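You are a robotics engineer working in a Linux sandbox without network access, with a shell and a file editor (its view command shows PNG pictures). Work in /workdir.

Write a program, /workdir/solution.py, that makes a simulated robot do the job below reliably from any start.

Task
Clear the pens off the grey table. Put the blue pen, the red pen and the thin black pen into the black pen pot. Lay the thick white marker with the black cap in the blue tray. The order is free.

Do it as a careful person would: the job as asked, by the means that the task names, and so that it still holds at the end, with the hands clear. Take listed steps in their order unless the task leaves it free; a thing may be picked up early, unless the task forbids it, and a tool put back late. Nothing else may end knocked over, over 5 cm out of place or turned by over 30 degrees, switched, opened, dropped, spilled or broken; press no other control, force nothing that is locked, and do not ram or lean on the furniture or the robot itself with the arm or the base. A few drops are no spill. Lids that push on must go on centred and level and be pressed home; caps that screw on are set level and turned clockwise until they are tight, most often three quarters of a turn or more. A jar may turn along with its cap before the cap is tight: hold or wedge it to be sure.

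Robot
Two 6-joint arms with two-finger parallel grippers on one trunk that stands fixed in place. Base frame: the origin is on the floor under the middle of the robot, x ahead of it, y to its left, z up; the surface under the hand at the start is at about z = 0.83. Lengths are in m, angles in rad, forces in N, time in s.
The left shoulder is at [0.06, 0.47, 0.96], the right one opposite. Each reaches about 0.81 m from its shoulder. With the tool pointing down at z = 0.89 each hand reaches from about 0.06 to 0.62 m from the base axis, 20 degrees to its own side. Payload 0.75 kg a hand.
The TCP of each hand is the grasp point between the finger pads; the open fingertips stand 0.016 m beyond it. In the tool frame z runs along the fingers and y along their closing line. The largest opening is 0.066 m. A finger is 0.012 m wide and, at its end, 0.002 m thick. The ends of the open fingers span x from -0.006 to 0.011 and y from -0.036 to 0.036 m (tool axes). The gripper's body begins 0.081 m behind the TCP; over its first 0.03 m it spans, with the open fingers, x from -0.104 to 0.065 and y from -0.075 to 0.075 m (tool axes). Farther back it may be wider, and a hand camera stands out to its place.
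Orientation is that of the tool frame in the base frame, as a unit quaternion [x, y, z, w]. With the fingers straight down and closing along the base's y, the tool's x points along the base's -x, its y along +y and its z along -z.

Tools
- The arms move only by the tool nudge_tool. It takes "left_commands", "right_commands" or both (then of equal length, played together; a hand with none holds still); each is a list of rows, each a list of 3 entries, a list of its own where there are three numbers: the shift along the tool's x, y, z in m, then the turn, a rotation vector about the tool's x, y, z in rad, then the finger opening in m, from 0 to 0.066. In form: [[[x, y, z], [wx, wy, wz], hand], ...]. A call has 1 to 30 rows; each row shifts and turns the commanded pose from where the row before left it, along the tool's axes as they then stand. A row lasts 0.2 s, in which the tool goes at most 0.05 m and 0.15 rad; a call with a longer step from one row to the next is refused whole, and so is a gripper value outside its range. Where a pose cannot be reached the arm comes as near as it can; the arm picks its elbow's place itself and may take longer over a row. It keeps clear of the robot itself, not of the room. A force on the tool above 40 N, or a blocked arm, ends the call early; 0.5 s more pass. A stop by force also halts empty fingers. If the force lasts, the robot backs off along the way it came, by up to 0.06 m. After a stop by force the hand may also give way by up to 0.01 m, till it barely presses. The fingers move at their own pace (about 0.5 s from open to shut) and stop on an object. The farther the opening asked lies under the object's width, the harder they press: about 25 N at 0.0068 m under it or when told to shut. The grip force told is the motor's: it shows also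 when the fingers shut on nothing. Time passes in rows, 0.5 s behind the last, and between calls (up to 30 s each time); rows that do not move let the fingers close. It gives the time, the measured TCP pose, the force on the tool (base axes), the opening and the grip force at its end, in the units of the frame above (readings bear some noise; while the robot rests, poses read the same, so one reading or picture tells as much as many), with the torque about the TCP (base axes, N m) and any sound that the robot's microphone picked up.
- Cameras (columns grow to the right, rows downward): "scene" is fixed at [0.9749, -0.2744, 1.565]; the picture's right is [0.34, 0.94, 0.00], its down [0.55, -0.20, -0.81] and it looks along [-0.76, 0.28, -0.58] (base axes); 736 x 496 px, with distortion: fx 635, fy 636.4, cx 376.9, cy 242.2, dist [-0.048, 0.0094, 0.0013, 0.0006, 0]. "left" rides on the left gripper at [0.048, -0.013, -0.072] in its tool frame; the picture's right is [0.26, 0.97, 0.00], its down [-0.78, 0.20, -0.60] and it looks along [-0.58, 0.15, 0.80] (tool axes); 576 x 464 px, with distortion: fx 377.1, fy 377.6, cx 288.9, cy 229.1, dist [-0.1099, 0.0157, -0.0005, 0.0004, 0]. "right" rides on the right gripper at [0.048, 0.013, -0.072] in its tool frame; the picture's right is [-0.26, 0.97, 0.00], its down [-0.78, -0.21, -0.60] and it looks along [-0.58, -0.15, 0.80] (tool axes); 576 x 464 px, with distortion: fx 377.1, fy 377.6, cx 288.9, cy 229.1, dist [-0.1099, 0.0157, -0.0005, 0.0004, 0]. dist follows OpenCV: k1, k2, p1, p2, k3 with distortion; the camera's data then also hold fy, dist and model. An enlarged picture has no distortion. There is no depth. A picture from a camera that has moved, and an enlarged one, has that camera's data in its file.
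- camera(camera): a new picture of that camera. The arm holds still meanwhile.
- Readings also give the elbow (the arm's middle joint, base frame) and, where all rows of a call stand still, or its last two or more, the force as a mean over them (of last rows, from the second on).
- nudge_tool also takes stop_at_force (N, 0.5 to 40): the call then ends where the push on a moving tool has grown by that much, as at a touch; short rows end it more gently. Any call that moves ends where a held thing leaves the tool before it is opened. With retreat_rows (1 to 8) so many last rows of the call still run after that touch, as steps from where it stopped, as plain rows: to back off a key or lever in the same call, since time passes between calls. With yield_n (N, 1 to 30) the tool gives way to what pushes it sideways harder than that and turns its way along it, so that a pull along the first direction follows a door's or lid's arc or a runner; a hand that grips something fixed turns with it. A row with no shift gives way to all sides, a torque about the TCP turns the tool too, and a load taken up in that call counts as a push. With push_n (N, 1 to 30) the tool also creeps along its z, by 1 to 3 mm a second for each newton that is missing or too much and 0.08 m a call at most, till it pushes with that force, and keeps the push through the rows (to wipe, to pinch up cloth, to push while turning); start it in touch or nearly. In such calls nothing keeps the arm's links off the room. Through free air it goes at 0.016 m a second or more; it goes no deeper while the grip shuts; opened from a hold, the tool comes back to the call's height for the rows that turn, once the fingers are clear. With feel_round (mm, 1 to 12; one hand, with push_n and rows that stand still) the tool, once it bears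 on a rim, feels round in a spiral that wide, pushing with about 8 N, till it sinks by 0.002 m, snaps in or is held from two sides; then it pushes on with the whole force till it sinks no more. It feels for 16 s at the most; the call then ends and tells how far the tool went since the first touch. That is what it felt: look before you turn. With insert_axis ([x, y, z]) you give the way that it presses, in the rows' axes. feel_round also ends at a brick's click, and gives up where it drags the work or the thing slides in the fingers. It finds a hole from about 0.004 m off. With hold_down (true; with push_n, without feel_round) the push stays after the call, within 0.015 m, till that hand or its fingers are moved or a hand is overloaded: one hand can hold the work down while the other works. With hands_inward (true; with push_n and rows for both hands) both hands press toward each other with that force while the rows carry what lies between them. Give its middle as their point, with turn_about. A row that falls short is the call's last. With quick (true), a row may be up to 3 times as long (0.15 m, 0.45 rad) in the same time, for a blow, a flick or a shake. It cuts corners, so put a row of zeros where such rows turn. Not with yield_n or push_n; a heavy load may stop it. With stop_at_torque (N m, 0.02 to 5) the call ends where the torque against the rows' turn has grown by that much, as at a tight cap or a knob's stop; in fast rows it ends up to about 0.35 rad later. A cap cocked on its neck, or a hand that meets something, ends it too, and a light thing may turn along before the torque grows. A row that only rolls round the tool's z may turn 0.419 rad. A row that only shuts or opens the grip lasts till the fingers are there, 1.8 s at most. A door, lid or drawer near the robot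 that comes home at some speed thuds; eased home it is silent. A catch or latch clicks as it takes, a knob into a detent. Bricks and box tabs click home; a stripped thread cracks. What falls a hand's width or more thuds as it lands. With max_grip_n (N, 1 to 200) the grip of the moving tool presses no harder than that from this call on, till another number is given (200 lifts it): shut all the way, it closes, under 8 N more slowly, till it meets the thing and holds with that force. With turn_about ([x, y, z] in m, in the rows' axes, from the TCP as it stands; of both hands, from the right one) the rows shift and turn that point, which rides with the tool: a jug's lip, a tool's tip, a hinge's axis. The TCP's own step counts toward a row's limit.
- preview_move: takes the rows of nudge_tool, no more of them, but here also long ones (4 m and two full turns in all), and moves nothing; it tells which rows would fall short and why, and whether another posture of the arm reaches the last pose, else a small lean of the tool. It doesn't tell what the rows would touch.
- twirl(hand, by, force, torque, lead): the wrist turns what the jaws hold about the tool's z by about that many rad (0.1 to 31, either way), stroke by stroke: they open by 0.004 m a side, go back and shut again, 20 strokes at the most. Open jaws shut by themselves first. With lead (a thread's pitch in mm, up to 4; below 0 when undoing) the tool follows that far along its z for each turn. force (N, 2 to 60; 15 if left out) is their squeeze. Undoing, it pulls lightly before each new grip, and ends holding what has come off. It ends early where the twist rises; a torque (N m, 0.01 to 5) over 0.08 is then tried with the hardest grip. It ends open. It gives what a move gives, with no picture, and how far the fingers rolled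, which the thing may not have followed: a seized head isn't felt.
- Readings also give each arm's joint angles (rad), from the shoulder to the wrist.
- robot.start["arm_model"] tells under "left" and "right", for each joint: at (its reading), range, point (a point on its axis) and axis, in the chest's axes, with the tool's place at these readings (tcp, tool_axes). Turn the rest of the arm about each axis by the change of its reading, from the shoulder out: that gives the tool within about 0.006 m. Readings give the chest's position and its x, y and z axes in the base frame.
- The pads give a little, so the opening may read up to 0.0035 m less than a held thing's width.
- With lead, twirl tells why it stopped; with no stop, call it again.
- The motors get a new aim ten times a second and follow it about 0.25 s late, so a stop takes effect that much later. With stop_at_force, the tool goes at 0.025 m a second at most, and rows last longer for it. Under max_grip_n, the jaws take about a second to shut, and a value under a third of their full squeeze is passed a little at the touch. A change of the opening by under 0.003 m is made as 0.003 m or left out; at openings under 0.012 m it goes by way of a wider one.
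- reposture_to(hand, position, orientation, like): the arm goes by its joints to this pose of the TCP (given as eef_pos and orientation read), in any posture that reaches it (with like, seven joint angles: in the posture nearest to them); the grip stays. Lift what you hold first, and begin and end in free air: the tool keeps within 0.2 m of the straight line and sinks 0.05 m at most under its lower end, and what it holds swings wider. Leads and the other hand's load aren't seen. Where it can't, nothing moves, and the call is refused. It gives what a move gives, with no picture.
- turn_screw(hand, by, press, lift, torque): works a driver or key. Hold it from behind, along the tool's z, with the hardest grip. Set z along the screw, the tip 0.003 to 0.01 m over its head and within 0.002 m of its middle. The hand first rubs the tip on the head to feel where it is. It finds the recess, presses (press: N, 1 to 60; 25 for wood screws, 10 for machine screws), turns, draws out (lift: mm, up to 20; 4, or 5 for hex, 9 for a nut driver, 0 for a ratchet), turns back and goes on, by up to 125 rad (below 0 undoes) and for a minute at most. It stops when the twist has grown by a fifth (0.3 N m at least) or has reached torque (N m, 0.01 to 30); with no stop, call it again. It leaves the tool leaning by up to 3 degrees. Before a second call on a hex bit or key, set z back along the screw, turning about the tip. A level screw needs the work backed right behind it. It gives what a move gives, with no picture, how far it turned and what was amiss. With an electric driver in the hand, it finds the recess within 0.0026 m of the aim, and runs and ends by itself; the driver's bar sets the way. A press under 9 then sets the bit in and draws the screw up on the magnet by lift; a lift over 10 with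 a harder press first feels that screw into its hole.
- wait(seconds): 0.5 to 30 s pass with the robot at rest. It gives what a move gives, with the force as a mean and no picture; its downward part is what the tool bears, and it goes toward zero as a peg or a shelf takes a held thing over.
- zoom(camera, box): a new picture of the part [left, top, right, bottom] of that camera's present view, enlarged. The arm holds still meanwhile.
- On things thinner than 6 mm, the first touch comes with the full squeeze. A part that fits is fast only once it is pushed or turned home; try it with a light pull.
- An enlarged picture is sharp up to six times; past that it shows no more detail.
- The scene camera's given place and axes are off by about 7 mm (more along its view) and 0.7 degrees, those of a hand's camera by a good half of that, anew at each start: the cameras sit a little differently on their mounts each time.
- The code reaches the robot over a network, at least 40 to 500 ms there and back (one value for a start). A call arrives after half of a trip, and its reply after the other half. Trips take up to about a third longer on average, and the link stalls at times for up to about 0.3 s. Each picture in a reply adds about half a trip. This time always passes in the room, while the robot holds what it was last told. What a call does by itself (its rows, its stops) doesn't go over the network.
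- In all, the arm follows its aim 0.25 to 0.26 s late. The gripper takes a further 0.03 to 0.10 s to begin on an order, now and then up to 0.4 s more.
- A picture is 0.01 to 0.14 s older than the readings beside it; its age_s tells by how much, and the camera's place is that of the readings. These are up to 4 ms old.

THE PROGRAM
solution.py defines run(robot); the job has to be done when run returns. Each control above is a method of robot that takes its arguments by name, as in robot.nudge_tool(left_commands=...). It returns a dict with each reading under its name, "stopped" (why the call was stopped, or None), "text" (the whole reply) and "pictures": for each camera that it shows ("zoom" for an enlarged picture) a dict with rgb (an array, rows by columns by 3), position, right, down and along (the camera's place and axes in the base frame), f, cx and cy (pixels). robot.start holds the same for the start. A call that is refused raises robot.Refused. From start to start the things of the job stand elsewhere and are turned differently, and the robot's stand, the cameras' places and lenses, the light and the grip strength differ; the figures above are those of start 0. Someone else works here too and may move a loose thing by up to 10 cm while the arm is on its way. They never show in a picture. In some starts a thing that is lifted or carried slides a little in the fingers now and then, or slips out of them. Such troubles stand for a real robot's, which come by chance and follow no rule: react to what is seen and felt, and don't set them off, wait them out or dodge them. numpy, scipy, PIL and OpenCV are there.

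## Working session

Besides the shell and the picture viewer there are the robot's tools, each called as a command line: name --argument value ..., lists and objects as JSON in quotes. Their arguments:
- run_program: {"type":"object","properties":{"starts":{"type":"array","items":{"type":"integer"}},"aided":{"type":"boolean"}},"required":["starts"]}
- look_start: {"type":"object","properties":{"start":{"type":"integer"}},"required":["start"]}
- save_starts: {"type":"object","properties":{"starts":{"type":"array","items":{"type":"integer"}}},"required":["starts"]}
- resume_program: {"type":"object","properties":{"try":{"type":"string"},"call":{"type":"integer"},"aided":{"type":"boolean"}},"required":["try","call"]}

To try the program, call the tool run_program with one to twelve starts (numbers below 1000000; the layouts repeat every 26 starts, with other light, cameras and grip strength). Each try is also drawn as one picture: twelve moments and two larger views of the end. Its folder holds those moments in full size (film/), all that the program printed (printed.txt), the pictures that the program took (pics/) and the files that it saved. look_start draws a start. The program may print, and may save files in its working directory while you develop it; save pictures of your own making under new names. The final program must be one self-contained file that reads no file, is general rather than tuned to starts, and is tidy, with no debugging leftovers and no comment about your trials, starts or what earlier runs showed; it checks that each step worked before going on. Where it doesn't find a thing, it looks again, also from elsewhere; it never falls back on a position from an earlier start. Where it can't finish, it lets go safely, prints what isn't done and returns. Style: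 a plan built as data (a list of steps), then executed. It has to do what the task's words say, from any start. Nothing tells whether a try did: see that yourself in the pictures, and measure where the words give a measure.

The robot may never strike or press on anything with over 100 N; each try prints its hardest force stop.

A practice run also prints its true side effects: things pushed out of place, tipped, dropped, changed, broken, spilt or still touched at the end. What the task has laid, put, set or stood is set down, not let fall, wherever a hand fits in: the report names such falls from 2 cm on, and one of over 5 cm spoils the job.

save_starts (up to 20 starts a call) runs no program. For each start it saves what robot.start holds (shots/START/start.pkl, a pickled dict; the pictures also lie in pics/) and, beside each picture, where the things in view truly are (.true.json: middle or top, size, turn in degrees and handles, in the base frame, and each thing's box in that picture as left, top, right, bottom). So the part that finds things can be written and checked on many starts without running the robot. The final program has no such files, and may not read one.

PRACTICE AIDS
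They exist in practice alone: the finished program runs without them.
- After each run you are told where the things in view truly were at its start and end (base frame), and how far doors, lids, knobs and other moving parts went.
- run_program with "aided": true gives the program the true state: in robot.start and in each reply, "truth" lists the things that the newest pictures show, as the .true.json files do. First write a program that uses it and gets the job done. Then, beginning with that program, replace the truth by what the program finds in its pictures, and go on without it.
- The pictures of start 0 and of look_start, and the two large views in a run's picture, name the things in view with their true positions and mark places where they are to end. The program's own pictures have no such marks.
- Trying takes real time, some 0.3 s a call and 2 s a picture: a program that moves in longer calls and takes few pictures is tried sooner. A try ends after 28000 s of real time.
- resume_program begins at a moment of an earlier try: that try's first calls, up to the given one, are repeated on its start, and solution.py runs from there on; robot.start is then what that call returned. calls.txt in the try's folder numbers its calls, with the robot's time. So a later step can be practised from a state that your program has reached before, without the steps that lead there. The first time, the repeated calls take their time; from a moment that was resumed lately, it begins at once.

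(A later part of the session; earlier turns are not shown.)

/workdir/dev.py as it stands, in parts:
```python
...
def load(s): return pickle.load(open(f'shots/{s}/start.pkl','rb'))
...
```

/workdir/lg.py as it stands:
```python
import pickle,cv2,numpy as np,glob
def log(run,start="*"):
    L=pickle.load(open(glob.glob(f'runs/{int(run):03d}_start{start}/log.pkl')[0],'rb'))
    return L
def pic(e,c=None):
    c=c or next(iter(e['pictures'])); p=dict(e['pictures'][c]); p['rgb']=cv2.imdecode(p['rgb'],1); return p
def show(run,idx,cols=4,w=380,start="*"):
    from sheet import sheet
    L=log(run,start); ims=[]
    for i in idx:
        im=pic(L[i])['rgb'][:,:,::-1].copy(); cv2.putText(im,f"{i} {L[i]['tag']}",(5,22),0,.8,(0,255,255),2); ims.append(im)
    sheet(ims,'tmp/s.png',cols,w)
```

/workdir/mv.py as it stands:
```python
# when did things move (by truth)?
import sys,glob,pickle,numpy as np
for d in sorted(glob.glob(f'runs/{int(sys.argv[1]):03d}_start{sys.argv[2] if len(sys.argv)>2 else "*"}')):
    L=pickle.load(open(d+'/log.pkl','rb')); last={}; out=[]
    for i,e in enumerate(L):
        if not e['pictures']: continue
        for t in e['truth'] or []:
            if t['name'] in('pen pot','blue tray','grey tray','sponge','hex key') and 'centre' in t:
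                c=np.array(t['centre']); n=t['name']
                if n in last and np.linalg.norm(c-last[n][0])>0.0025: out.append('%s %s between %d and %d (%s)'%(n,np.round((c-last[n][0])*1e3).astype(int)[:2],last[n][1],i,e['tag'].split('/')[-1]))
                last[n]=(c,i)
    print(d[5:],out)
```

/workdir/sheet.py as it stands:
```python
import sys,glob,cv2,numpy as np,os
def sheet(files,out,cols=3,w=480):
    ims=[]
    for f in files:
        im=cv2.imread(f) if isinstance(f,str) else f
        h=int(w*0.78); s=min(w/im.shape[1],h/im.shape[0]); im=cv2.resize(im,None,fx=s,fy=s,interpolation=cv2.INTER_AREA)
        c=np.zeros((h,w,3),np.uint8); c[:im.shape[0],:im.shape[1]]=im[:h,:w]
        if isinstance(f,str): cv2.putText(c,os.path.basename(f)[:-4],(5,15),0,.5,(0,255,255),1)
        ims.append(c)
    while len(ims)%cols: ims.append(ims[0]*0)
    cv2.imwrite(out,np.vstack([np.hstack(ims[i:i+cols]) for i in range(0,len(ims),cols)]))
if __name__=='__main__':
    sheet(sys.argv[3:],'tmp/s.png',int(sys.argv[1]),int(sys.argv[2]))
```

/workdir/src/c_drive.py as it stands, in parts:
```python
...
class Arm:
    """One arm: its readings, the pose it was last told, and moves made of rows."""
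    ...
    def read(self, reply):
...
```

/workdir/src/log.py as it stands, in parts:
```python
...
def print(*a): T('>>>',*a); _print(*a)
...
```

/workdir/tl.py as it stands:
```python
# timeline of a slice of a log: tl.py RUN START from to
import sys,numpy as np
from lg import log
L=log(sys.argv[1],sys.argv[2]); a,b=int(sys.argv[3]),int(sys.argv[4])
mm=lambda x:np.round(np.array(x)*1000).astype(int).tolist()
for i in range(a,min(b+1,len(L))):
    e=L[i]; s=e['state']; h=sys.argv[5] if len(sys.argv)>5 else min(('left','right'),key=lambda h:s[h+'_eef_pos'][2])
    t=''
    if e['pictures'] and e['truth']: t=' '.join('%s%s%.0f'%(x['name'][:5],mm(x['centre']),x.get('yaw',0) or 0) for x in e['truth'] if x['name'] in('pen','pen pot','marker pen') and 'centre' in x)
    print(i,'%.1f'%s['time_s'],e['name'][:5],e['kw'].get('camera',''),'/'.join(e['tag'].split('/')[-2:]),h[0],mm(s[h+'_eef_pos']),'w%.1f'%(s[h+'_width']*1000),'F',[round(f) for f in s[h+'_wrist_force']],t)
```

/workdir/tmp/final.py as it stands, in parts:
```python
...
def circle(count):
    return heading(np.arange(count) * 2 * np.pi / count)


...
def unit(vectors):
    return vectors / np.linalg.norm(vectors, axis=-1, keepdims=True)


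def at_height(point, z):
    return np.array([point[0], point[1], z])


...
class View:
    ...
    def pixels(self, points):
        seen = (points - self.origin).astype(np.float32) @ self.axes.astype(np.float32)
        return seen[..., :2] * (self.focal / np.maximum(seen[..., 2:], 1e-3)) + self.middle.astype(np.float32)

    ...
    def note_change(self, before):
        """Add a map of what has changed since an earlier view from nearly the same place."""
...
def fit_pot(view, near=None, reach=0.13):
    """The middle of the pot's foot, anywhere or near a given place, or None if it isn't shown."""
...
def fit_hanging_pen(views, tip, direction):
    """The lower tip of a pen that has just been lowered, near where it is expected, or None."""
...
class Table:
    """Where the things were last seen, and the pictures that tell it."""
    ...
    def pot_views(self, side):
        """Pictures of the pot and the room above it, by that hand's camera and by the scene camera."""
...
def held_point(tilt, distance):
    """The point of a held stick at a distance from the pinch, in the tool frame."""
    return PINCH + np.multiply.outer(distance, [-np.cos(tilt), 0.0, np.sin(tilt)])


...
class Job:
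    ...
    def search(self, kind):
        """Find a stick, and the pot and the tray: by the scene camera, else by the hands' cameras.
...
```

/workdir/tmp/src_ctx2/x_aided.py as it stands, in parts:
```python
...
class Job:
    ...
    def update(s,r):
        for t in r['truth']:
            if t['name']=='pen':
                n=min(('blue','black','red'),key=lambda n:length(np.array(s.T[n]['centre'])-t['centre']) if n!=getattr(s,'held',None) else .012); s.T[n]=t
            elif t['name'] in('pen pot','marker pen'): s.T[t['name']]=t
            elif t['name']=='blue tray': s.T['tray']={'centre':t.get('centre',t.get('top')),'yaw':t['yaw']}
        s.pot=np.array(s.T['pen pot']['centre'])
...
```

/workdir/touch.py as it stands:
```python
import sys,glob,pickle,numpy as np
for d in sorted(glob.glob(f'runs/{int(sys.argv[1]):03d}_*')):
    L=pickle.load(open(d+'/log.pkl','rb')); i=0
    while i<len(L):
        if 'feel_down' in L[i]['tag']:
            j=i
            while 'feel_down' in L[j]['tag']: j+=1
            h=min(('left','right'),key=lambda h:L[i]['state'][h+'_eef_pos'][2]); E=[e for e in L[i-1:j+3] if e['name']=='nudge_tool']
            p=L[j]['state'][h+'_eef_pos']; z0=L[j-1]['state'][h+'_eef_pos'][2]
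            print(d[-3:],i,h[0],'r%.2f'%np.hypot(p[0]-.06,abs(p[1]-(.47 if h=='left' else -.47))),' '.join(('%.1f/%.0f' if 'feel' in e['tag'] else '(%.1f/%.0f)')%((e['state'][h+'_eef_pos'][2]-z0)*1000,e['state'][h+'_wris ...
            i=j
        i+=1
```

```bash
cd /workdir; python3 mv.py 12; cut -c1-160 runs/012_start22/trace.txt | grep -vE "survey scene|calibrate"; python3 touch.py 12 | grep t22 | cut -c1-200
```

```text
012_start18 []
012_start19 []
012_start20 ['pen pot [0 4] between 269 and 273 (watch_pot)']
012_start21 []
012_start22 ['pen pot [-8  2] between 95 and 99 (watch_pot)', 'pen pot [  2 -14] between 249 and 267 (track)']
012_start23 []
[  4   3.5] choose_grasp right az -49 tilt 15 roll 0 reach 0 open 48
[  6  14.4] survey right | mark [261, -265, 838] -55 0.80 | pot [417, -110, 827] tray [288, -484] edge 187
[  6  14.4] choose_grasp right az -55 tilt 15 roll 0 reach 0 open 48
[  9  19.8] track mark [265, -264, 838] -55 0.61 moved [4, 1, 0] reach 11 aside 1 below 35
[ 16  25.6] feel_down dz -3.5 lag 8.1 F [-0.3, 3.0, 18.6]
[ 23  30.3] track mark [265, -265, 838] -55 0.59 moved [0, -1, 0] reach -3 aside 6 below 0
[ 24  31.6] set_fingers 0 -> 15.6 F [0.0, 1.7, -4.0]
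[ 35  44.5] feel_down dz 2.4 lag 5.6 F [0.4, -1.5, 16.4]
[ 37  46.1] let_go at [281, -490, 857] [4.9, -0.5, -3.1] pot [407, -115, 827]
[ 38  47.1] set_fingers 30 -> 29.5 F [0.3, -1.0, -3.4]
[ 43  52.4] choose_grasp right az 122 tilt 15 roll 0 reach 43 open 40
[ 45  64.4] survey right | red  [479, -250, 832] -63 0.90 | pot [435, -108, 829] tray [275, -488] edge 186
[ 45  64.4] choose_grasp right az 117 tilt 15 roll 0 reach 43 open 40
[ 48  69.3] track red  [474, -250, 833] -63 0.91 moved [-6, 0, 2] reach 56 aside 7 below 33
[ 54  74.3] feel_down dz -0.3 lag 8.5 F [9.2, 1.5, 11.6]
[ 58  76.7] track red  [472, -250, 833] -63 0.91 moved [-2, 0, 0] reach 42 aside 0 below 0
[ 59  77.9] set_fingers 0 -> 8.2 F [-6.0, -1.8, 0.5]
[ 68  91.0] fit_hanging_pen 1 views, expected [439, -113, 976] off [-12, -4, 2]
[ 88 109.6] feel_down dz -13.8 lag 14.0 F [0.2, 2.5, 10.3]
[ 95 113.7] let_go at [442, -100, 932] [3.8, 3.8, 0.3] pot [435, -108, 829]
[ 96 115.5] set_fingers 26 -> 26.1 F [2.2, 4.1, 0.5]
[100 117.9] leaning_pen_score 0.67
[103 128.2] choose_grasp right az 37 tilt 35 roll 0 reach 43 open 40
[105 137.1] survey right | blac [386, 81, 838] 32 0.74 | pot [413, -110, 825] tray [290, -485] edge 201
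[105 137.1] choose_grasp right az 32 tilt 35 roll 0 reach 43 open 40
[108 141.7] track blac [383, 84, 837] 33 0.81 moved [-3, 3, -1] reach 61 aside 5 below 26
[117 149.1] feel_down dz 2.3 lag 14.6 F [-5.3, -9.4, 13.1]
[123 153.0] track blac [381, 87, 834] 33 0.49 moved [-2, 3, -3] reach 37 aside 2 below 5
[124 154.2] set_fingers 0 -> 11.1 F [0.6, -1.6, 2.4]
[133 168.0] fit_hanging_pen 2 views, expected [417, -123, 980] off [8, -21, -14]
[152 186.0] feel_down dz -4.0 lag 13.9 F [2.4, 3.9, 10.7]
[159 190.0] let_go at [402, -93, 948] [-0.4, -2.8, -1.6] pot [412, -117, 825]
[160 191.7] set_fingers 26 -> 25.6 F [3.1, 5.1, 1.0]
[164 194.1] leaning_pen_score 0.57
[164 194.1] leaning_pen_score 0.58
[167 204.6] choose_grasp right az 56 tilt 25 roll 0 reach 43 open 40
[169 211.9] survey right | blue [258, 82, 839] 50 0.85 | pot [412, -117, 824] tray [290, -492] edge 209
[169 211.9] choose_grasp right az 50 tilt 35 roll 0 reach 43 open 40
[172 216.0] track blue [249, 82, 839] 52 0.75 moved [-10, 0, 0] reach 57 aside 9 below 27
[180 222.6] feel_down dz 1.5 lag 10.7 F [-1.6, -2.9, 13.3]
[191 230.5] track blue [248, 81, 838] 53 0.74 moved [-1, -1, 0] reach 42 aside 0 below 2
[192 231.8] set_fingers 0 -> 11.1 F [1.7, 8.7, -1.0]
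[201 244.8] fit_hanging_pen 2 views, expected [419, -120, 979] off [9, -17, -8]
[219 261.9] feel_down dz -1.2 lag 17.4 F [2.1, 6.0, 13.9]
[226 265.9] let_go at [403, -96, 952] [0.1, -4.9, 0.5] pot [414, -115, 824]
[227 267.6] set_fingers 26 -> 25.7 F [0.6, 0.6, 2.6]
[231 270.0] leaning_pen_score 0.82
[231 270.0] leaning_pen_score 1.00
[235 280.6] choose_grasp right az 336 tilt 35 roll -10 reach 43 open 20
[237 291.0] survey right | red  [488, -95, 827] 153 0.54 | pot [402, -113, 829] tray [291, -490] edge 202
[237 291.0] choose_grasp right az 153 tilt 15 roll -10 reach 33 open 40
[239 298.0] survey right | red  [492, -84, 834] 151 0.82 | pot [413, -104, 830] tray [292, -499] edge 202
[239 298.0] choose_grasp left az 331 tilt 35 roll -10 reach 43 open 20
[242 308.2] survey left | red  [478, -88, 828] 155 0.66 | pot [400, -112, 830] tray [292, -499] edge 202
[242 308.2] choose_grasp right az 155 tilt 15 roll -10 reach 33 open 40
[245 318.6] survey right | red  [493, -85, 834] 152 0.81 | pot [413, -106, 830] tray [292, -499] edge 202
[245 318.6] choose_grasp left az 332 tilt 35 roll -10 reach 43 open 20
[249 330.4] track red  [491, -84, 829] 156 0.56 moved [-2, 1, -5] reach 63 aside -11 below 22
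[258 337.7] feel_down dz 5.8 lag 13.9 F [1.6, -1.6, 11.1]
[267 344.1] track red  [490, -84, 830] 156 0.71 moved [0, 0, 1] reach 40 aside 0 below 5
[268 345.3] set_fingers 0 -> 8.1 F [7.7, -13.3, 1.2]
[277 359.0] fit_hanging_pen 2 views, expected [405, -99, 979] off [3, 33, -12]
[301 381.0] feel_down dz -15.6 lag 12.7 F [1.1, -6.4, 9.6]
[311 387.4] let_go at [391, -132, 934] [-0.4, -1.7, -0.9] pot [413, -106, 830]
[312 389.0] set_fingers 26 -> 25.6 F [-2.1, 5.1, -0.4]
[316 391.4] leaning_pen_score 0.93
[316 391.4] leaning_pen_score 1.00
[320 402.9] >>> Done.
[320 402.9] end
t22 12 r r0.29 (12.5/7) 9.2/8 5.8/7 2.8/7 0.3/11 0.0/19 (0.0/11) (0.2/3) (0.5/-3)
t22 33 r r0.22 (8.5/8) 4.5/8 1.6/10 0.0/16 (0.0/7) (0.2/-3) (0.2/-3)
t22 51 r r0.47 (9.6/5) 6.8/6 3.4/6 0.7/6 0.0/12 (0.0/8) (0.1/4) (0.2/0)
t22 78 r r0.53 (25.4/6) 21.8/6 19.3/5 15.5/6 13.5/6 10.2/6 6.9/5 3.4/4 0.7/5 0.2/7 0.3/8 0.0/10 (0.0/10) (0.1/7) (0.2/4)
t22 111 r r0.61 (8.8/4) 6.4/4 5.6/6 2.3/6 0.4/9 0.3/8 0.1/11 0.0/13 (0.0/11) (0.0/8) (0.1/5)
t22 143 r r0.51 (22.1/6) 19.0/6 16.5/7 13.3/6 10.3/7 7.1/7 3.9/6 1.6/6 0.7/8 0.3/9 0.0/11 (-0.1/8) (-0.2/5) (-0.3/2)
t22 175 r r0.55 (11.3/6) 7.9/6 4.8/6 1.7/6 0.2/7 0.1/9 0.0/13 (-0.1/9) (-0.1/5) (-0.1/1)
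t22 211 r r0.51 (16.0/7) 12.9/6 10.1/8 7.1/7 3.3/6 1.3/8 1.0/8 0.6/10 0.4/11 0.0/14 (-0.1/9) (-0.2/5) (-0.3/5)
t22 252 l r0.67 (7.5/6) 4.4/5 2.5/5 0.3/6 0.3/7 0.0/9 0.1/10 0.0/11 (-0.1/9) (-0.3/7) (-0.4/6)
t22 287 l r0.69 (33.6/4) 29.7/5 27.0/5 24.5/6 21.6/5 18.4/5 15.4/5 12.1/5 9.7/5 5.6/5 3.2/5 0.3/5 0.1/6 0.1/8 0.1/8 0.0/10 (-0.1/8) (-0.2/6) (-0.2/6)
```

```bash
cd /workdir && python3 tl.py 12 22 62 102 right | grep -vE "feel_down|ease_off"; python3 -c "
from lg import *
show(12,[64,65,67,68,94,95,99,100],4,330,22)"
```

```text
62 88.1 nudge  point_camera/travel r [451, -103, 1139] w8.2 F [9, 16, 3] 
63 89.2 wait  deliver/stand_in_pot r [451, -103, 1139] w8.2 F [10, 15, 4] 
64 89.2 camer left deliver/stand_in_pot r [451, -103, 1139] w8.2 F [10, 15, 4] pen[255, 81, 835]55 pen p[414, -118, 878]170 pen[388, 82, 835]36 pen[489, -114, 1107]168 marke[283, -493, 843]86
65 89.2 zoom scene deliver/stand_in_pot r [451, -103, 1139] w8.2 F [10, 15, 4] pen[255, 81, 835]55 pen p[414, -118, 878]170 pen[388, 82, 835]36 pen[489, -114, 1107]168 marke[283, -493, 843]86
66 91.0 nudge  deliver/stand_in_pot r [443, -111, 1089] w8.2 F [10, 18, 3] 
67 91.0 camer left stand_in_pot/watch_pot r [443, -111, 1089] w8.2 F [10, 18, 3] pen[255, 81, 835]55 pen p[414, -118, 878]170 pen[388, 82, 835]36 pen[481, -122, 1057]168 marke[283, -493, 843]86
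68 91.0 zoom scene stand_in_pot/watch_pot r [443, -111, 1089] w8.2 F [10, 18, 3] pen[255, 81, 835]55 pen p[414, -118, 878]170 pen[388, 82, 835]36 pen[481, -122, 1057]168 marke[283, -493, 843]86
69 92.5 nudge  deliver/stand_in_pot r [449, -106, 1101] w8.2 F [-9, -16, -5] 
70 93.9 nudge  stand_in_pot/lower_pen r [455, -98, 1069] w8.2 F [0, 4, 7] 
71 95.1 nudge  stand_in_pot/lower_pen r [453, -103, 1043] w8.2 F [1, 4, 7] 
72 96.1 nudge  stand_in_pot/lower_pen r [450, -102, 1028] w8.2 F [2, 4, 6] 
73 97.1 nudge  stand_in_pot/lower_pen r [448, -101, 1012] w8.2 F [1, 4, 5] 
74 98.1 nudge  stand_in_pot/lower_pen r [447, -102, 997] w8.2 F [2, 3, 6] 
75 99.0 nudge  stand_in_pot/lower_pen r [446, -101, 983] w8.2 F [2, 4, 5] 
76 100.0 nudge  stand_in_pot/lower_pen r [444, -101, 968] w8.2 F [2, 4, 5] 
77 100.8 nudge  stand_in_pot/lower_pen r [443, -101, 956] w8.2 F [2, 5, 6] 
94 113.7 camer left stand_in_pot/check_pot_stayed r [442, -100, 932] w8.2 F [4, 4, 0] pen[255, 81, 835]55 pen p[414, -118, 878]170 pen[388, 82, 835]36 pen[483, -109, 904]172 marke[283, -493, 843]86
95 113.7 zoom scene stand_in_pot/check_pot_stayed r [442, -100, 932] w8.2 F [4, 4, 0] pen[255, 81, 835]55 pen p[414, -118, 878]170 pen[388, 82, 835]36 pen[483, -109, 904]172 marke[283, -493, 843]86
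96 115.5 nudge  stand_in_pot/let_go r [443, -101, 932] w26.1 F [2, 4, 0] 
97 116.9 nudge  deliver/stand_in_pot r [379, -98, 969] w26.3 F [7, 16, -5] 
98 117.9 nudge  deliver/stand_in_pot r [377, -100, 1013] w26.3 F [0, -3, -10] 
99 117.9 camer left stand_in_pot/watch_pot r [377, -100, 1013] w26.3 F [0, -3, -10] pen[255, 81, 835]55 pen p[406, -116, 878]170 pen[388, 82, 835]36 pen[481, -89, 836]156 marke[283, -493, 843]86
100 117.9 zoom scene stand_in_pot/watch_pot r [377, -100, 1013] w26.3 F [0, -3, -10] pen[255, 81, 835]55 pen p[406, -116, 878]170 pen[388, 82, 835]36 pen[481, -89, 836]156 marke[283, -493, 843]86
101 122.2 nudge  park/travel r [377, -100, 1016] w26.3 F [1, 1, -8] 
102 128.2 nudge  park/travel r [283, -494, 1116] w26.3 F [9, 0, 3] 
```

View /workdir/tmp/s.png

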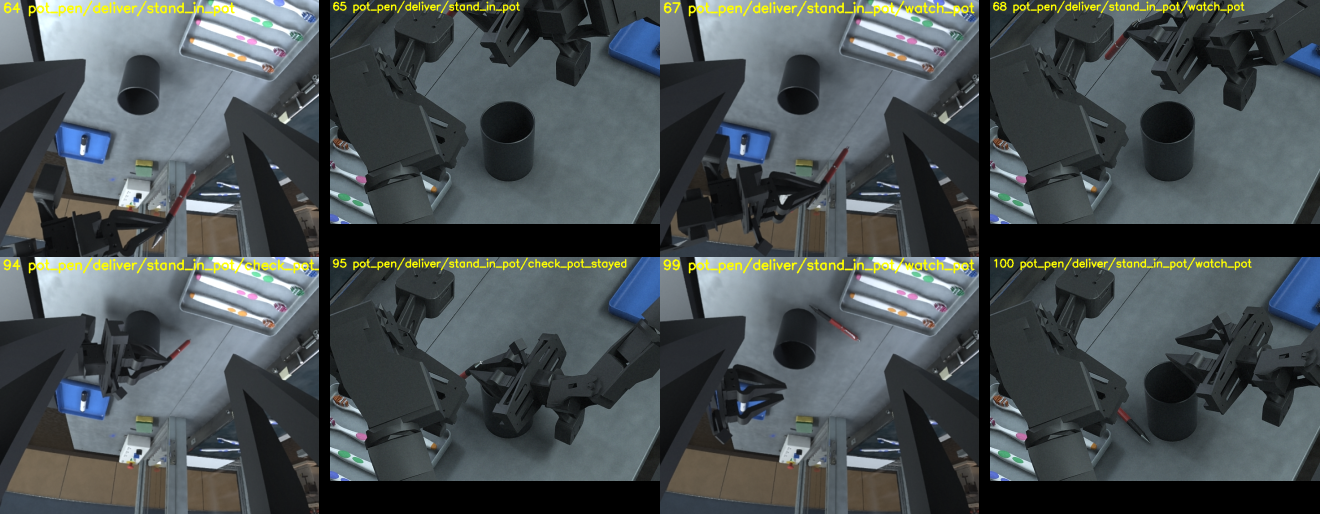

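```bash
cd /workdir && cat > pv.py <<'EOF'
import sys,glob,pickle,numpy as np,re
from scipy.spatial.transform import Rotation as R
PINCH=np.array([0.005,0,0.0125])
for d in sorted(sum([glob.glob(f'runs/{int(r):03d}_*') for r in sys.argv[1:]],[])):
    L=pickle.load(open(d+'/log.pkl','rb')); tr=open(d+'/trace.txt').read().split('\n'); out=[]; tilt=None
    for l in tr:
        m=re.search(r'choose_grasp (\w+) .* tilt (\d+)',l)
        if m: h,tilt=m[1],int(m[2])
        m=re.search(r'track .* reach (-?\d+)',l)
        if m: reach=int(m[1])
        m=re.match(r'\[ *(\d+).*fit_hanging_pen (\d)',l)
        if m:
            i=int(m[1]); s=L[i]['state']; p=np.array(s[h+'_eef_pos']); A=R.from_quat(s[h+'_orientation']).as_matrix()
            T=[t for x in L[i-1:i+1] for t in (x['truth'] or []) if t['name']=='pen' and t['centre'][2]>.97]
            if not T: continue
            t=T[0]; y,e=np.radians([t['yaw'],t['tilt']]); c=np.array(t['centre'])
            ds=[np.array([sx*np.cos(y)*np.cos(e),sx*np.sin(y)*np.cos(e),-abs(np.sin(e))]) for sx in(1,-1)]
            v=c-p-A@PINCH; dd=max(ds,key=lambda q:q@v); dt=A.T@dd
            out.append('%d:t%d piv%+.0f side%+.0f slide%+.0f'%(i,tilt,np.degrees(np.arctan2(dt[2],-dt[0]))-tilt,np.degrees(np.arcsin(dt[1])),v@dd*1e3-reach))
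    print(d[5:],' | '.join(out))
EOF
python3 pv.py 9 10 11 12
```

```text
009_start1 41:t25 piv-1 side+2 slide+3 | 96:t35 piv-1 side+3 slide-3 | 150:t35 piv-1 side+3 slide-4
009_start2 73:t35 piv-2 side-1 slide-22 | 132:t35 piv+4 side-0 slide+2 | 184:t35 piv+1 side-1 slide-1
009_start3 81:t15 piv-1 side+0 slide-11 | 134:t25 piv+5 side-1 slide+3 | 184:t35 piv+1 side+2 slide+4
009_start4 69:t35 piv+2 side+2 slide-5 | 126:t35 piv+6 side+2 slide+19 | 180:t35 piv+1 side+1 slide+8
010_start11 72:t35 piv+3 side-1 slide+4 | 136:t35 piv+0 side-0 slide-2 | 219:t25 piv-2 side-2 slide+5
010_start5 72:t25 piv-1 side+1 slide-3 | 132:t35 piv-1 side+3 slide+17 | 201:t25 piv-3 side+2 slide+15
010_start6 72:t35 piv+1 side-1 slide+11 | 129:t35 piv-1 side-2 slide-1 | 187:t15 piv-2 side-1 slide+2
010_start7 81:t35 piv+3 side-1 slide-0 | 138:t25 piv+3 side-1 slide-1 | 235:t25 piv+4 side-3 slide+5
010_start8 80:t15 piv+9 side-0 slide+13 | 157:t15 piv-3 side-0 slide+17 | 212:t15 piv+4 side+1 slide-5
010_start9 68:t35 piv-1 side+2 slide-6 | 126:t35 piv+1 side+3 slide+13 | 183:t35 piv-2 side+2 slide+6
011_start12 77:t35 piv-1 side+1 slide+7 | 133:t35 piv-1 side+1 slide+6 | 190:t35 piv+1 side-0 slide+1
011_start13 36:t35 piv+5 side-1 slide+10 | 90:t35 piv-0 side-1 slide-3 | 148:t35 piv+9 side+2 slide+2
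011_start14 37:t35 piv+3 side+1 slide+2 | 89:t35 piv+1 side+2 slide+3 | 142:t25 piv-1 side-1 slide-4
011_start15 36:t35 piv+0 side+3 slide+2 | 91:t35 piv-1 side+2 slide+3 | 146:t35 piv+0 side+1 slide+5
011_start16 85:t15 piv+1 side+3 slide+3 | 139:t35 piv+3 side+2 slide-2 | 203:t35 piv+8 side+2 slide+5
011_start17 57:t35 piv-4 side-1 slide+3 | 171:t25 piv+1 side+1 slide+11 | 300:t35 piv+2 side+0 slide+14
012_start18 96:t35 piv-1 side-1 slide+9 | 151:t15 piv-3 side-2 slide-5 | 213:t25 piv+0 side-1 slide+11
012_start19 71:t35 piv+7 side+1 slide-9 | 128:t35 piv+7 side+1 slide+4 | 186:t35 piv-6 side-3 slide-5
012_start20 79:t35 piv+0 side-1 slide+20 | 137:t35 piv+3 side-1 slide+7 | 243:t35 piv+0 side+2 slide-4
012_start21 41:t25 piv+0 side+1 slide+10 | 100:t35 piv+2 side-1 slide+15 | 157:t15 piv+2 side-5 slide-6
012_start22 68:t15 piv+39 side+4 slide-1 | 133:t35 piv-1 side+4 slide+6 | 201:t35 piv-2 side+5 slide+6 | 277:t35 piv-0 side+3 slide-11
012_start23 35:t35 piv+9 side+2 slide-14 | 118:t35 piv-5 side-4 slide+5 | 215:t15 piv+6 side-1 slide-19
```

```bash
cd /workdir && cat > rp.py <<'EOF'
import sys,glob,pickle,re,numpy as np,cv2,importlib
sys.path.insert(0,'tmp'); import final as F
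from lg import pic
mm=lambda x:np.round(np.array(x)*1000).astype(int).tolist()
class Fake:
    def __init__(s,L,i):
        s.L=L; s.i=i; s.start={**L[i]['state'],'pictures':{'scene':pic(L[0],'scene')}}
    def camera(s,camera,**k):
        e=s.L[s.i]; s.i+=1; return {'pictures':{c:pic(e,c) for c in e['pictures']}}
    zoom=camera
def table_at(L,i):
    r=Fake(L,i); arms={h:F.Arm(r,h) for h in F.SHOULDER}
    for a in arms.values(): a.opening=a.width if a.width>.02 else 0.0
    t=F.Table(r,arms); st=[e['table'] for e in L[:i] if 'table' in e][-1]
    t.pot,t.edge,t.mounts,t.scene_error=st['pot'],st['edge'],dict(st['mounts']),st['scene_error']
    t.placed={k for k in (*F.PENS,F.MARKER) if k.name in st['placed']}
    return t
def hovers(runs):
    for d in sorted(sum([glob.glob(f'runs/{int(r):03d}_*') for r in runs],[])):
        L=pickle.load(open(d+'/log.pkl','rb'))
        for l in open(d+'/trace.txt').read().split('\n'):
            m=re.search(r'choose_grasp (\w+) .* tilt (\d+)',l)
            if m: h,tilt=m[1],int(m[2])
            m=re.search(r'track (\w+) .* reach (-?\d+)',l)
            if m: kind,reach=m[1],int(m[2])
            m=re.match(r'\[ *(\d+).*fit_hanging_pen (\d)',l)
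            if m:
                i=int(m[1]); a=i-1 if L[i]['name']=='zoom' else i
                b=max(j for j in range(a) if L[j]['name']=='camera')
                s=L[i]['state']; p=np.array(s[h+'_eef_pos']); A=F.Rotation.from_quat(s[h+'_orientation']).as_matrix()
                T=[t for x in L[a:i+1] for t in (x['truth'] or []) if t['name']=='pen' and t['centre'][2]>.97]
                P=[t for x in L[a:i+1] for t in (x['truth'] or []) if t['name']=='pen pot']
                if not T: continue
                t=T[0]; y,e=np.radians([t['yaw'],t['tilt']]); c=np.array(t['centre'])
                ds=[np.array([sx*np.cos(y)*np.cos(e),sx*np.sin(y)*np.cos(e),-abs(np.sin(e))]) for sx in(1,-1)]
                dd=max(ds,key=lambda q:q@(c-p-A@F.PINCH))
                yield dict(name='%s/%d'%(d[5:].replace('_start','s'),i),L=L,before=b,after=a,hand=h,obs=L[a]['kw']['camera'],tilt=np.radians(tilt),reach=reach/1e3,kind=kind,tcp=p,axes=A,tip=c+dd*.071,down=dd,pot=F.at_height(P[0]['centre'],.83))
if __name__=='__main__':
    for H in hovers(sys.argv[1:]):
        t=table_at(H['L'],H['after']); V=t.pot_views(H['obs']); P=[F.fit_pot(v,t.pot) for v in V]
        print(H['name'],H['kind'],'est-true',mm(t.pot-H['pot']),'fits-true',[None if p is None else mm(p-H['pot']) for p in P])
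EOF
python3 rp.py 9 10 11 12
```

```text
009s1/41 red est-true [9, 2, 3] fits-true [[2, -9, -12], [3, 3, -5]]
009s1/96 blac est-true [-12, -5, -10] fits-true [[-1, -4, -17], [-8, -7, -7]]
009s1/150 blue est-true [-19, 2, -10] fits-true [[0, -6, -14], [-13, -1, -6]]
009s2/73 blac est-true [0, -1, -3] fits-true [[4, 12, 0], [0, -1, -3]]
009s2/132 red est-true [-13, 22, -4] fits-true [[2, 11, 1], [-14, 22, -4]]
009s2/184 blue est-true [-15, -5, 5] fits-true [[4, 13, -1], [-15, 22, -3]]
009s3/81 red est-true [-4, -3, 13] fits-true [[4, 3, -12], [-12, 1, -5]]
009s3/134 blac est-true [2, -15, -1] fits-true [[2, 6, -9], [0, -14, -5]]
009s3/184 blue est-true [-3, 10, 0] fits-true [[-19, 8, 4], [-4, 11, -7]]
009s4/69 red est-true [5, 9, -2] fits-true [[13, -29, -2], [3, 5, -8]]
009s4/126 blac est-true [-10, 1, -1] fits-true [[14, -30, -1], [-12, -7, -12]]
009s4/180 blue est-true [4, -13, -2] fits-true [[6, 24, -2], [2, -18, -9]]
010s11/72 blac est-true [-6, 8, -8] fits-true [[3, 6, -8], [-11, 9, -12]]
010s11/136 red est-true [4, 3, -6] fits-true [[5, 6, -4], [-1, 3, -12]]
010s11/219 blue est-true [-10, 6, -6] fits-true [[2, 8, -10], [-17, 6, -12]]
010s5/72 red est-true [-2, 3, -1] fits-true [[4, 25, -7], [-5, 4, -5]]
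010s5/132 blue est-true [-3, 11, -5] fits-true [[-5, 4, -2], [-4, 11, -5]]
010s5/201 blac est-true [12, -3, 7] fits-true [[-4, 6, -3], [-2, 11, -4]]
010s6/72 blac est-true [6, -9, -1] fits-true [[5, -24, -12], [5, -11, -4]]
010s6/129 red est-true [1, -11, 1] fits-true [[9, -9, -4], [0, -11, 0]]
010s6/187 blue est-true [2, 0, -4] fits-true [[5, -25, -10], [1, -2, -3]]
010s7/81 blue est-true [1, -4, -2] fits-true [[-9, -1, 0], [3, -5, 3]]
010s7/138 red est-true [-3, 3, -1] fits-true [[-10, 6, -7], [-1, 3, 3]]
010s7/235 blac est-true [-8, -2, 3] fits-true [[-10, 4, -5], [-4, -4, 2]]
010s8/80 blue est-true [10, 4, -6] fits-true [[0, 6, -2], [6, 9, -8]]
010s8/157 blac est-true [-6, 7, 2] fits-true [[-1, 7, -2], [-7, 11, -9]]
010s8/212 red est-true [-1, 1, 1] fits-true [[17, 17, -4], [1, 4, -8]]
010s9/68 blue est-true [17, -10, 0] fits-true [[-19, 13, 3], [14, -4, 0]]
010s9/126 blac est-true [-12, -2, -9] fits-true [[-18, 16, 2], [-7, 3, -7]]
010s9/183 red est-true [4, 0, -4] fits-true [[-18, 14, 2], [3, 2, -8]]
011s12/77 blac est-true [-6, 7, -3] fits-true [[-5, 13, -9], [0, 13, -3]]
011s12/133 blue est-true [-4, 8, -4] fits-true [[-6, 12, -10], [-5, 5, -4]]
011s12/190 red est-true [-8, -3, -2] fits-true [[-1, 19, -4], [-11, -5, -13]]
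011s13/36 blac est-true [-4, -11, 5] fits-true [[3, 10, -6], [-5, -9, -3]]
011s13/90 red est-true [0, 5, 5] fits-true [[-23, -31, 5], [-2, 6, -3]]
011s13/148 blue est-true [-14, -10, -8] fits-true [[2, 9, -4], [-12, -11, -2]]
011s14/37 blac est-true [-5, -1, -1] fits-true [[1, 4, -11], [-2, -1, -2]]
011s14/89 blue est-true [1, 2, 1] fits-true [[3, 4, -10], [-1, 1, -1]]
011s14/142 red est-true [7, -8, 1] fits-true [[-5, 0, -8], [0, -13, -12]]
011s15/36 red est-true [10, 0, -9] fits-true [[-8, -9, 1], None]
011s15/91 blue est-true [5, 3, -4] fits-true [[-9, -5, 4], None]
011s15/146 blac est-true [-5, -3, -3] fits-true [[15, 7, -8], [-4, -4, -3]]
011s16/85 blue est-true [2, 0, -1] fits-true [[-2, 11, 4], [-1, 2, -4]]
011s16/139 red est-true [-4, -8, -2] fits-true [[-8, 0, -9], [-8, -6, -7]]
011s16/203 blac est-true [-11, -1, -2] fits-true [[-2, 9, 5], [-10, 1, -5]]
011s17/57 blac est-true [2, -7, -4] fits-true [[17, 4, -11], [7, -6, -9]]
011s17/171 blue est-true [10, 11, -6] fits-true [[8, -17, -7], [5, 6, -2]]
011s17/300 red est-true [0, -13, -1] fits-true [[8, -17, -9], [7, -9, -10]]
012s18/96 blac est-true [2, -2, -2] fits-true [[14, 3, -7], [1, -2, -3]]
012s18/151 blue est-true [1, 4, -4] fits-true [[14, 2, -6], [-1, 4, -5]]
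012s18/213 red est-true [1, 2, -3] fits-true [[17, -4, 3], [1, 3, -4]]
012s19/71 blue est-true [-3, -1, 0] fits-true [[24, -16, -13], [-3, 6, -10]]
012s19/128 blac est-true [-3, -4, 0] fits-true [[24, -16, -14], [-3, 1, -7]]
012s19/186 red est-true [8, -12, 0] fits-true [[-27, -9, 5], [8, -7, -8]]
012s20/79 blac est-true [1, -2, -1] fits-true [[7, 8, -9], [7, -5, 6]]
012s20/137 blue est-true [13, 0, 0] fits-true [[6, 9, -7], [15, -1, 2]]
012s20/243 red est-true [1, -2, 2] fits-true [[10, 13, -10], [2, -3, 3]]
012s21/41 red est-true [11, -19, 0] fits-true [[-5, -16, 8], [11, -19, -3]]
012s21/100 blac est-true [-16, -9, -8] fits-true [[15, -35, -9], [-16, -9, -2]]
012s21/157 blue est-true [-2, -13, -9] fits-true [[5, -28, -11], [-2, -12, -6]]
012s22/68 red est-true [21, 10, -1] fits-true [[-19, -6, 0], [7, 4, -6]]
012s22/133 blac est-true [6, -1, -5] fits-true [[-18, -4, -1], [5, 3, 2]]
012s22/201 blue est-true [8, 1, -6] fits-true [[-18, -6, -2], [8, 3, -1]]
012s22/277 red est-true [5, 25, 0] fits-true [[25, 7, -7], [10, -9, -4]]
012s23/35 blac est-true [9, -20, 1] fits-true [[-28, 31, 23], [2, -18, -8]]
012s23/118 red est-true [-17, -7, 2] fits-true [[-8, -28, 1], [-24, -5, -9]]
012s23/215 blue est-true [-8, -9, 9] fits-true [[-31, 37, 10], [-13, 11, -8]]
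```

```bash
cd /workdir && cat > hv.py <<'EOF'
from rp import *
from sheet import sheet
def prep(H):
    t=table_at(H['L'],H['before']); B=t.pot_views(H['obs'])
    t=table_at(H['L'],H['after']); V=t.pot_views(H['obs']); out=[]
    for v,b in zip(V,B):
        p=F.fit_pot(v,t.pot)
        if p is None: continue
        v.note_change(b); v.origin=v.origin+t.pot-p; out.append(v)
    return t,out
if __name__=='__main__':
    ims=[]
    for H in hovers(sys.argv[1].split(',')):
        if not any(H['name'].endswith(n) for n in sys.argv[2:]): continue
        t,V=prep(H)
        for v in V:
            c=np.nan_to_num(v.maps['change'],nan=0); im=np.dstack([np.clip(c*400,0,255)]*3).astype(np.uint8); im[np.isnan(v.maps['change'])]=(60,0,0)
            rgb=np.nan_to_num(np.exp(v.colour)-10).clip(0,255).astype(np.uint8)[:,:,::-1].copy()
            tip=H['tip']-H['pot']+t.pot; e=H['tcp']+H['axes']@F.held_point(H['tilt'],H['reach']+.071)
            for I in (im,rgb):
                for p,col in((tip,(0,255,0)),(e,(0,0,255))): cv2.circle(I,tuple(int(x) for x in v.pixels(p[None])[0]),5,col,1)
            cv2.putText(rgb,H['name'],(5,30),0,.9,(0,255,255),2); ims+=[rgb,im]
    sheet(ims,'tmp/s.png',4,370)
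EOF
python3 hv.py 9,12 s22/68 s3/184 s23/35 s21/100
```

```text
(no output)
```

View /workdir/tmp/s.png

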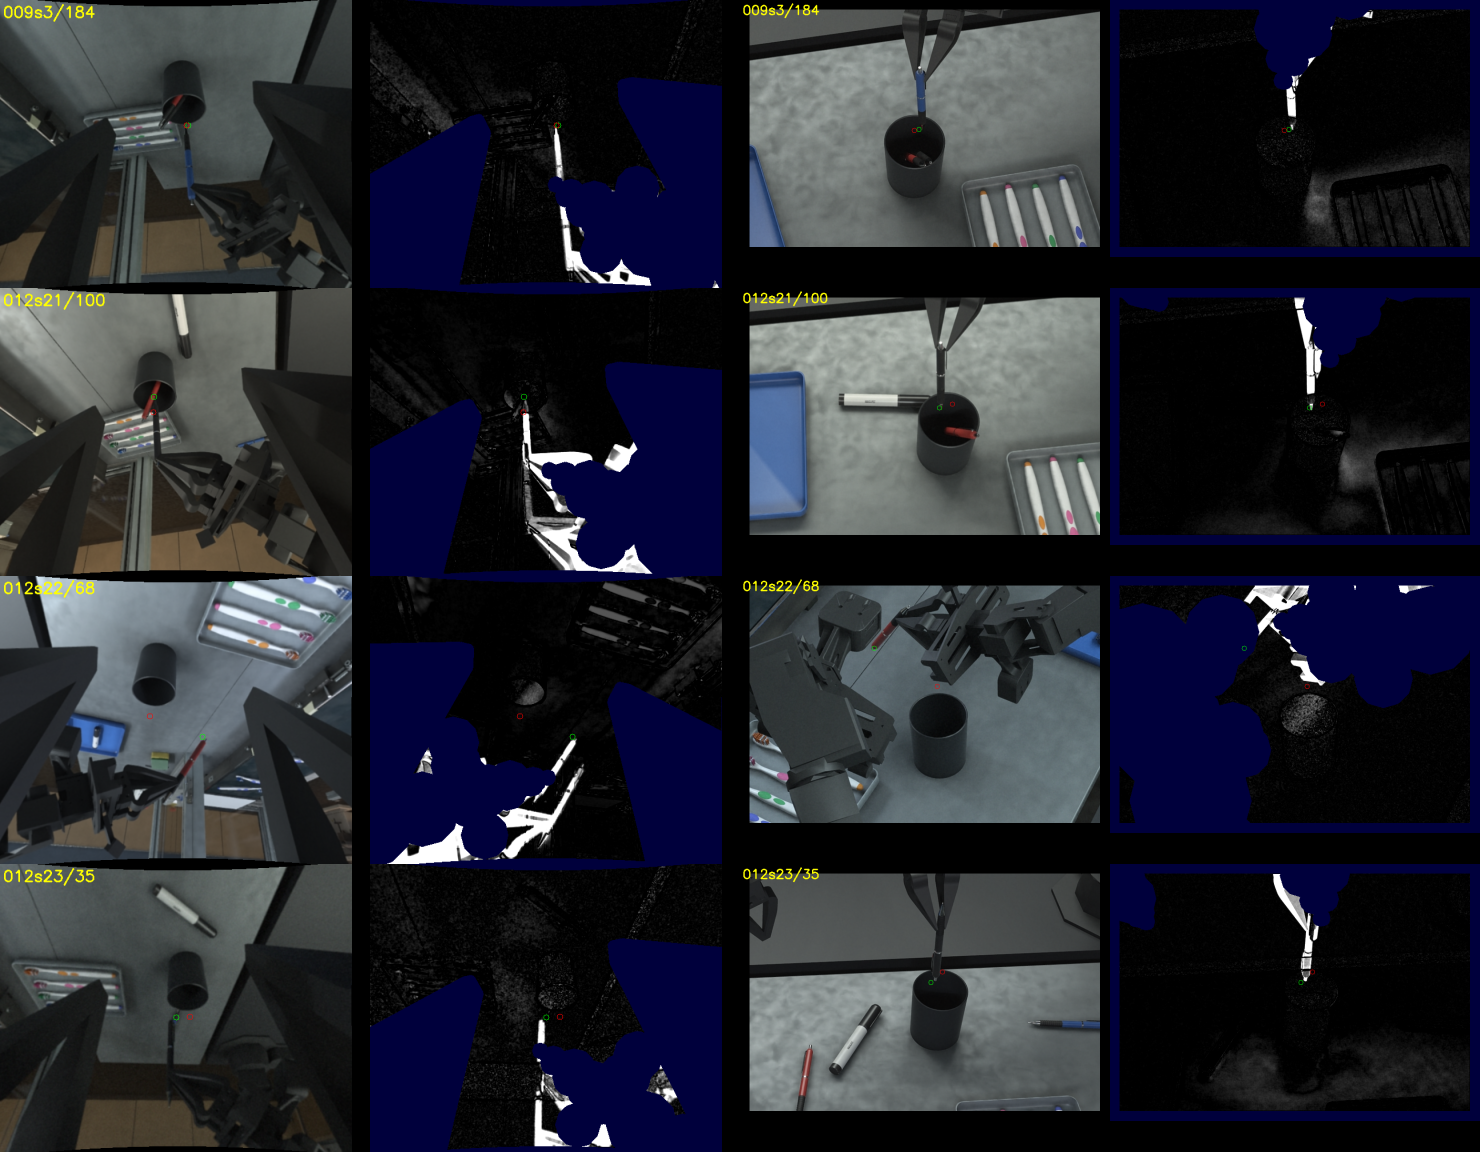

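```bash
cd /workdir && cat > hc.py <<'EOF'
from hv import *
out=[]
for H in hovers(sys.argv[1:]):
    t,V=prep(H); H=dict(H); del H['L']
    for v in V:
        v.colour=v.colour[:,:,0].astype(np.float16); v.maps={k:m.astype(np.float16) for k,m in v.maps.items() if k!='white'}
    H.update(views=V,est=t.pot); out.append(H)
pickle.dump(out,open('tmp/hov.pkl','wb'))
EOF
python3 hc.py 9 10 11 12; ls -la tmp/hov.pkl
cat > ht.py <<'EOF'
from rp import *
from final import *
HS=pickle.load(open('tmp/hov.pkl','rb'))
for H in HS:
    for v in H['views']: v.maps={k:m.astype(np.float32) for k,m in v.maps.items()}
def evaluate(fit,fake=0,only=None,verbose=False):
    E=[];bad=[]
    for H in HS:
        V=H['views'] if only is None else H['views'][only:only+1]
        if not V: continue
        r=fit(V,H,H['tilt']-np.radians(fake))
        true=H['tip']-H['pot']+H['est']
        if r is None: bad.append(H['name']+':none'); continue
        e=(r[0]-true)*1e3; E.append([np.hypot(*e[:2]),e[2]])
        if verbose: print(H['name'],H['kind'],np.round(e),r[1:])
        if E[-1][0]>16 or abs(e[2])>20: bad.append('%s:%s%s'%(H['name'],np.round(e).astype(int).tolist(),r[1:]))
    E=np.array(E); print('fake',fake,'only',only,'n',len(E),'xy med/90/max',np.round(np.percentile(E[:,0],[50,90,100])),'z 5/50/95',np.round(np.percentile(E[:,1],[5,50,95])),bad)
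def old(V,H,tilt):
    tip=held_point(tilt,H['reach']+.071); r=fit_hanging_pen(V,H['tcp']+H['axes']@tip,H['axes']@unit(PINCH-tip))
    return None if r is None else (r,)
if __name__=='__main__':
    for o in(None,0,1): evaluate(old,0,o)
EOF
time python3 ht.py
```

```text
-rw-r--r-- 1 agent agent 479978948 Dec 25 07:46 tmp/hov.pkl
fake 0 only None n 67 xy med/90/max [  6.  14. 109.] z 5/50/95 [-8.  3. 21.] ['009s3/184:[2, 0, 32]()', '009s4/180:[-3, 6, 23]()', '011s13/36:[-7, -4, 27]()', '011s14/89:[-2, -16, 16]()', '012s21/100:[-4, -5, 30]()', '012s22/68:[-109, 2, -17]()', '012s22/277:[8, 25, -23]()', '012s23/118:[20, 4, 2]()', '012s23/215:[-20, -3, -1]()']
fake 0 only 0 n 66 xy med/90/max [10. 23. 36.] z 5/50/95 [-15.   5.  16.] ['009s2/73:[-4, 24, -16]()', '009s3/81:[6, -26, -23]()', '009s4/126:[-13, 13, 19]()', '010s5/132:[-1, -18, 13]()', '010s8/80:[-9, -23, 23]()', '010s8/157:[-4, -26, 12]()', '010s9/126:[1, -18, 13]()', '011s13/36:[-9, 14, 7]()', '011s13/148:[-10, 18, 10]()', '012s18/96:[-11, -13, 12]()', '012s18/213:[-10, 19, 10]()', '012s19/71:[-5, 16, -5]()', '012s20/79:[-6, -19, 14]()', '012s21/100:[3, 24, 24]()', '012s21/157:[4, 16, 4]()', '012s22/68:none', '012s23/35:[7, 21, -21]()', '012s23/118:[5, -24, 4]()', '012s23/215:[-24, 27, -16]()']
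fake 0 only 1 n 63 xy med/90/max [  8.  24. 103.] z 5/50/95 [-14.   5.  20.] ['009s1/150:[16, 1, 9]()', '009s3/81:[-9, 6, -22]()', '009s4/126:[0, 14, 22]()', '009s4/180:[-10, -13, 12]()', '010s5/132:[-4, 6, 26]()', '010s8/80:[-2, -18, 14]()', '010s8/157:[3, -20, 16]()', '010s9/126:[5, -9, 28]()', '011s13/36:[-32, 7, 11]()', '011s14/37:[-15, -17, 14]()', '011s14/89:[-8, -23, 7]()', '011s17/171:none', '011s17/300:[-47, 6, -3]()', '012s21/100:[-7, -4, 20]()', '012s22/68:[-103, 1, -15]()', '012s22/277:none', '012s23/35:[-34, 9, -12]()', '012s23/118:[28, -3, 5]()', '012s23/215:[-35, 0, -15]()']
real	0m21.640s
user	0m18.314s
sys	0m3.484s
```

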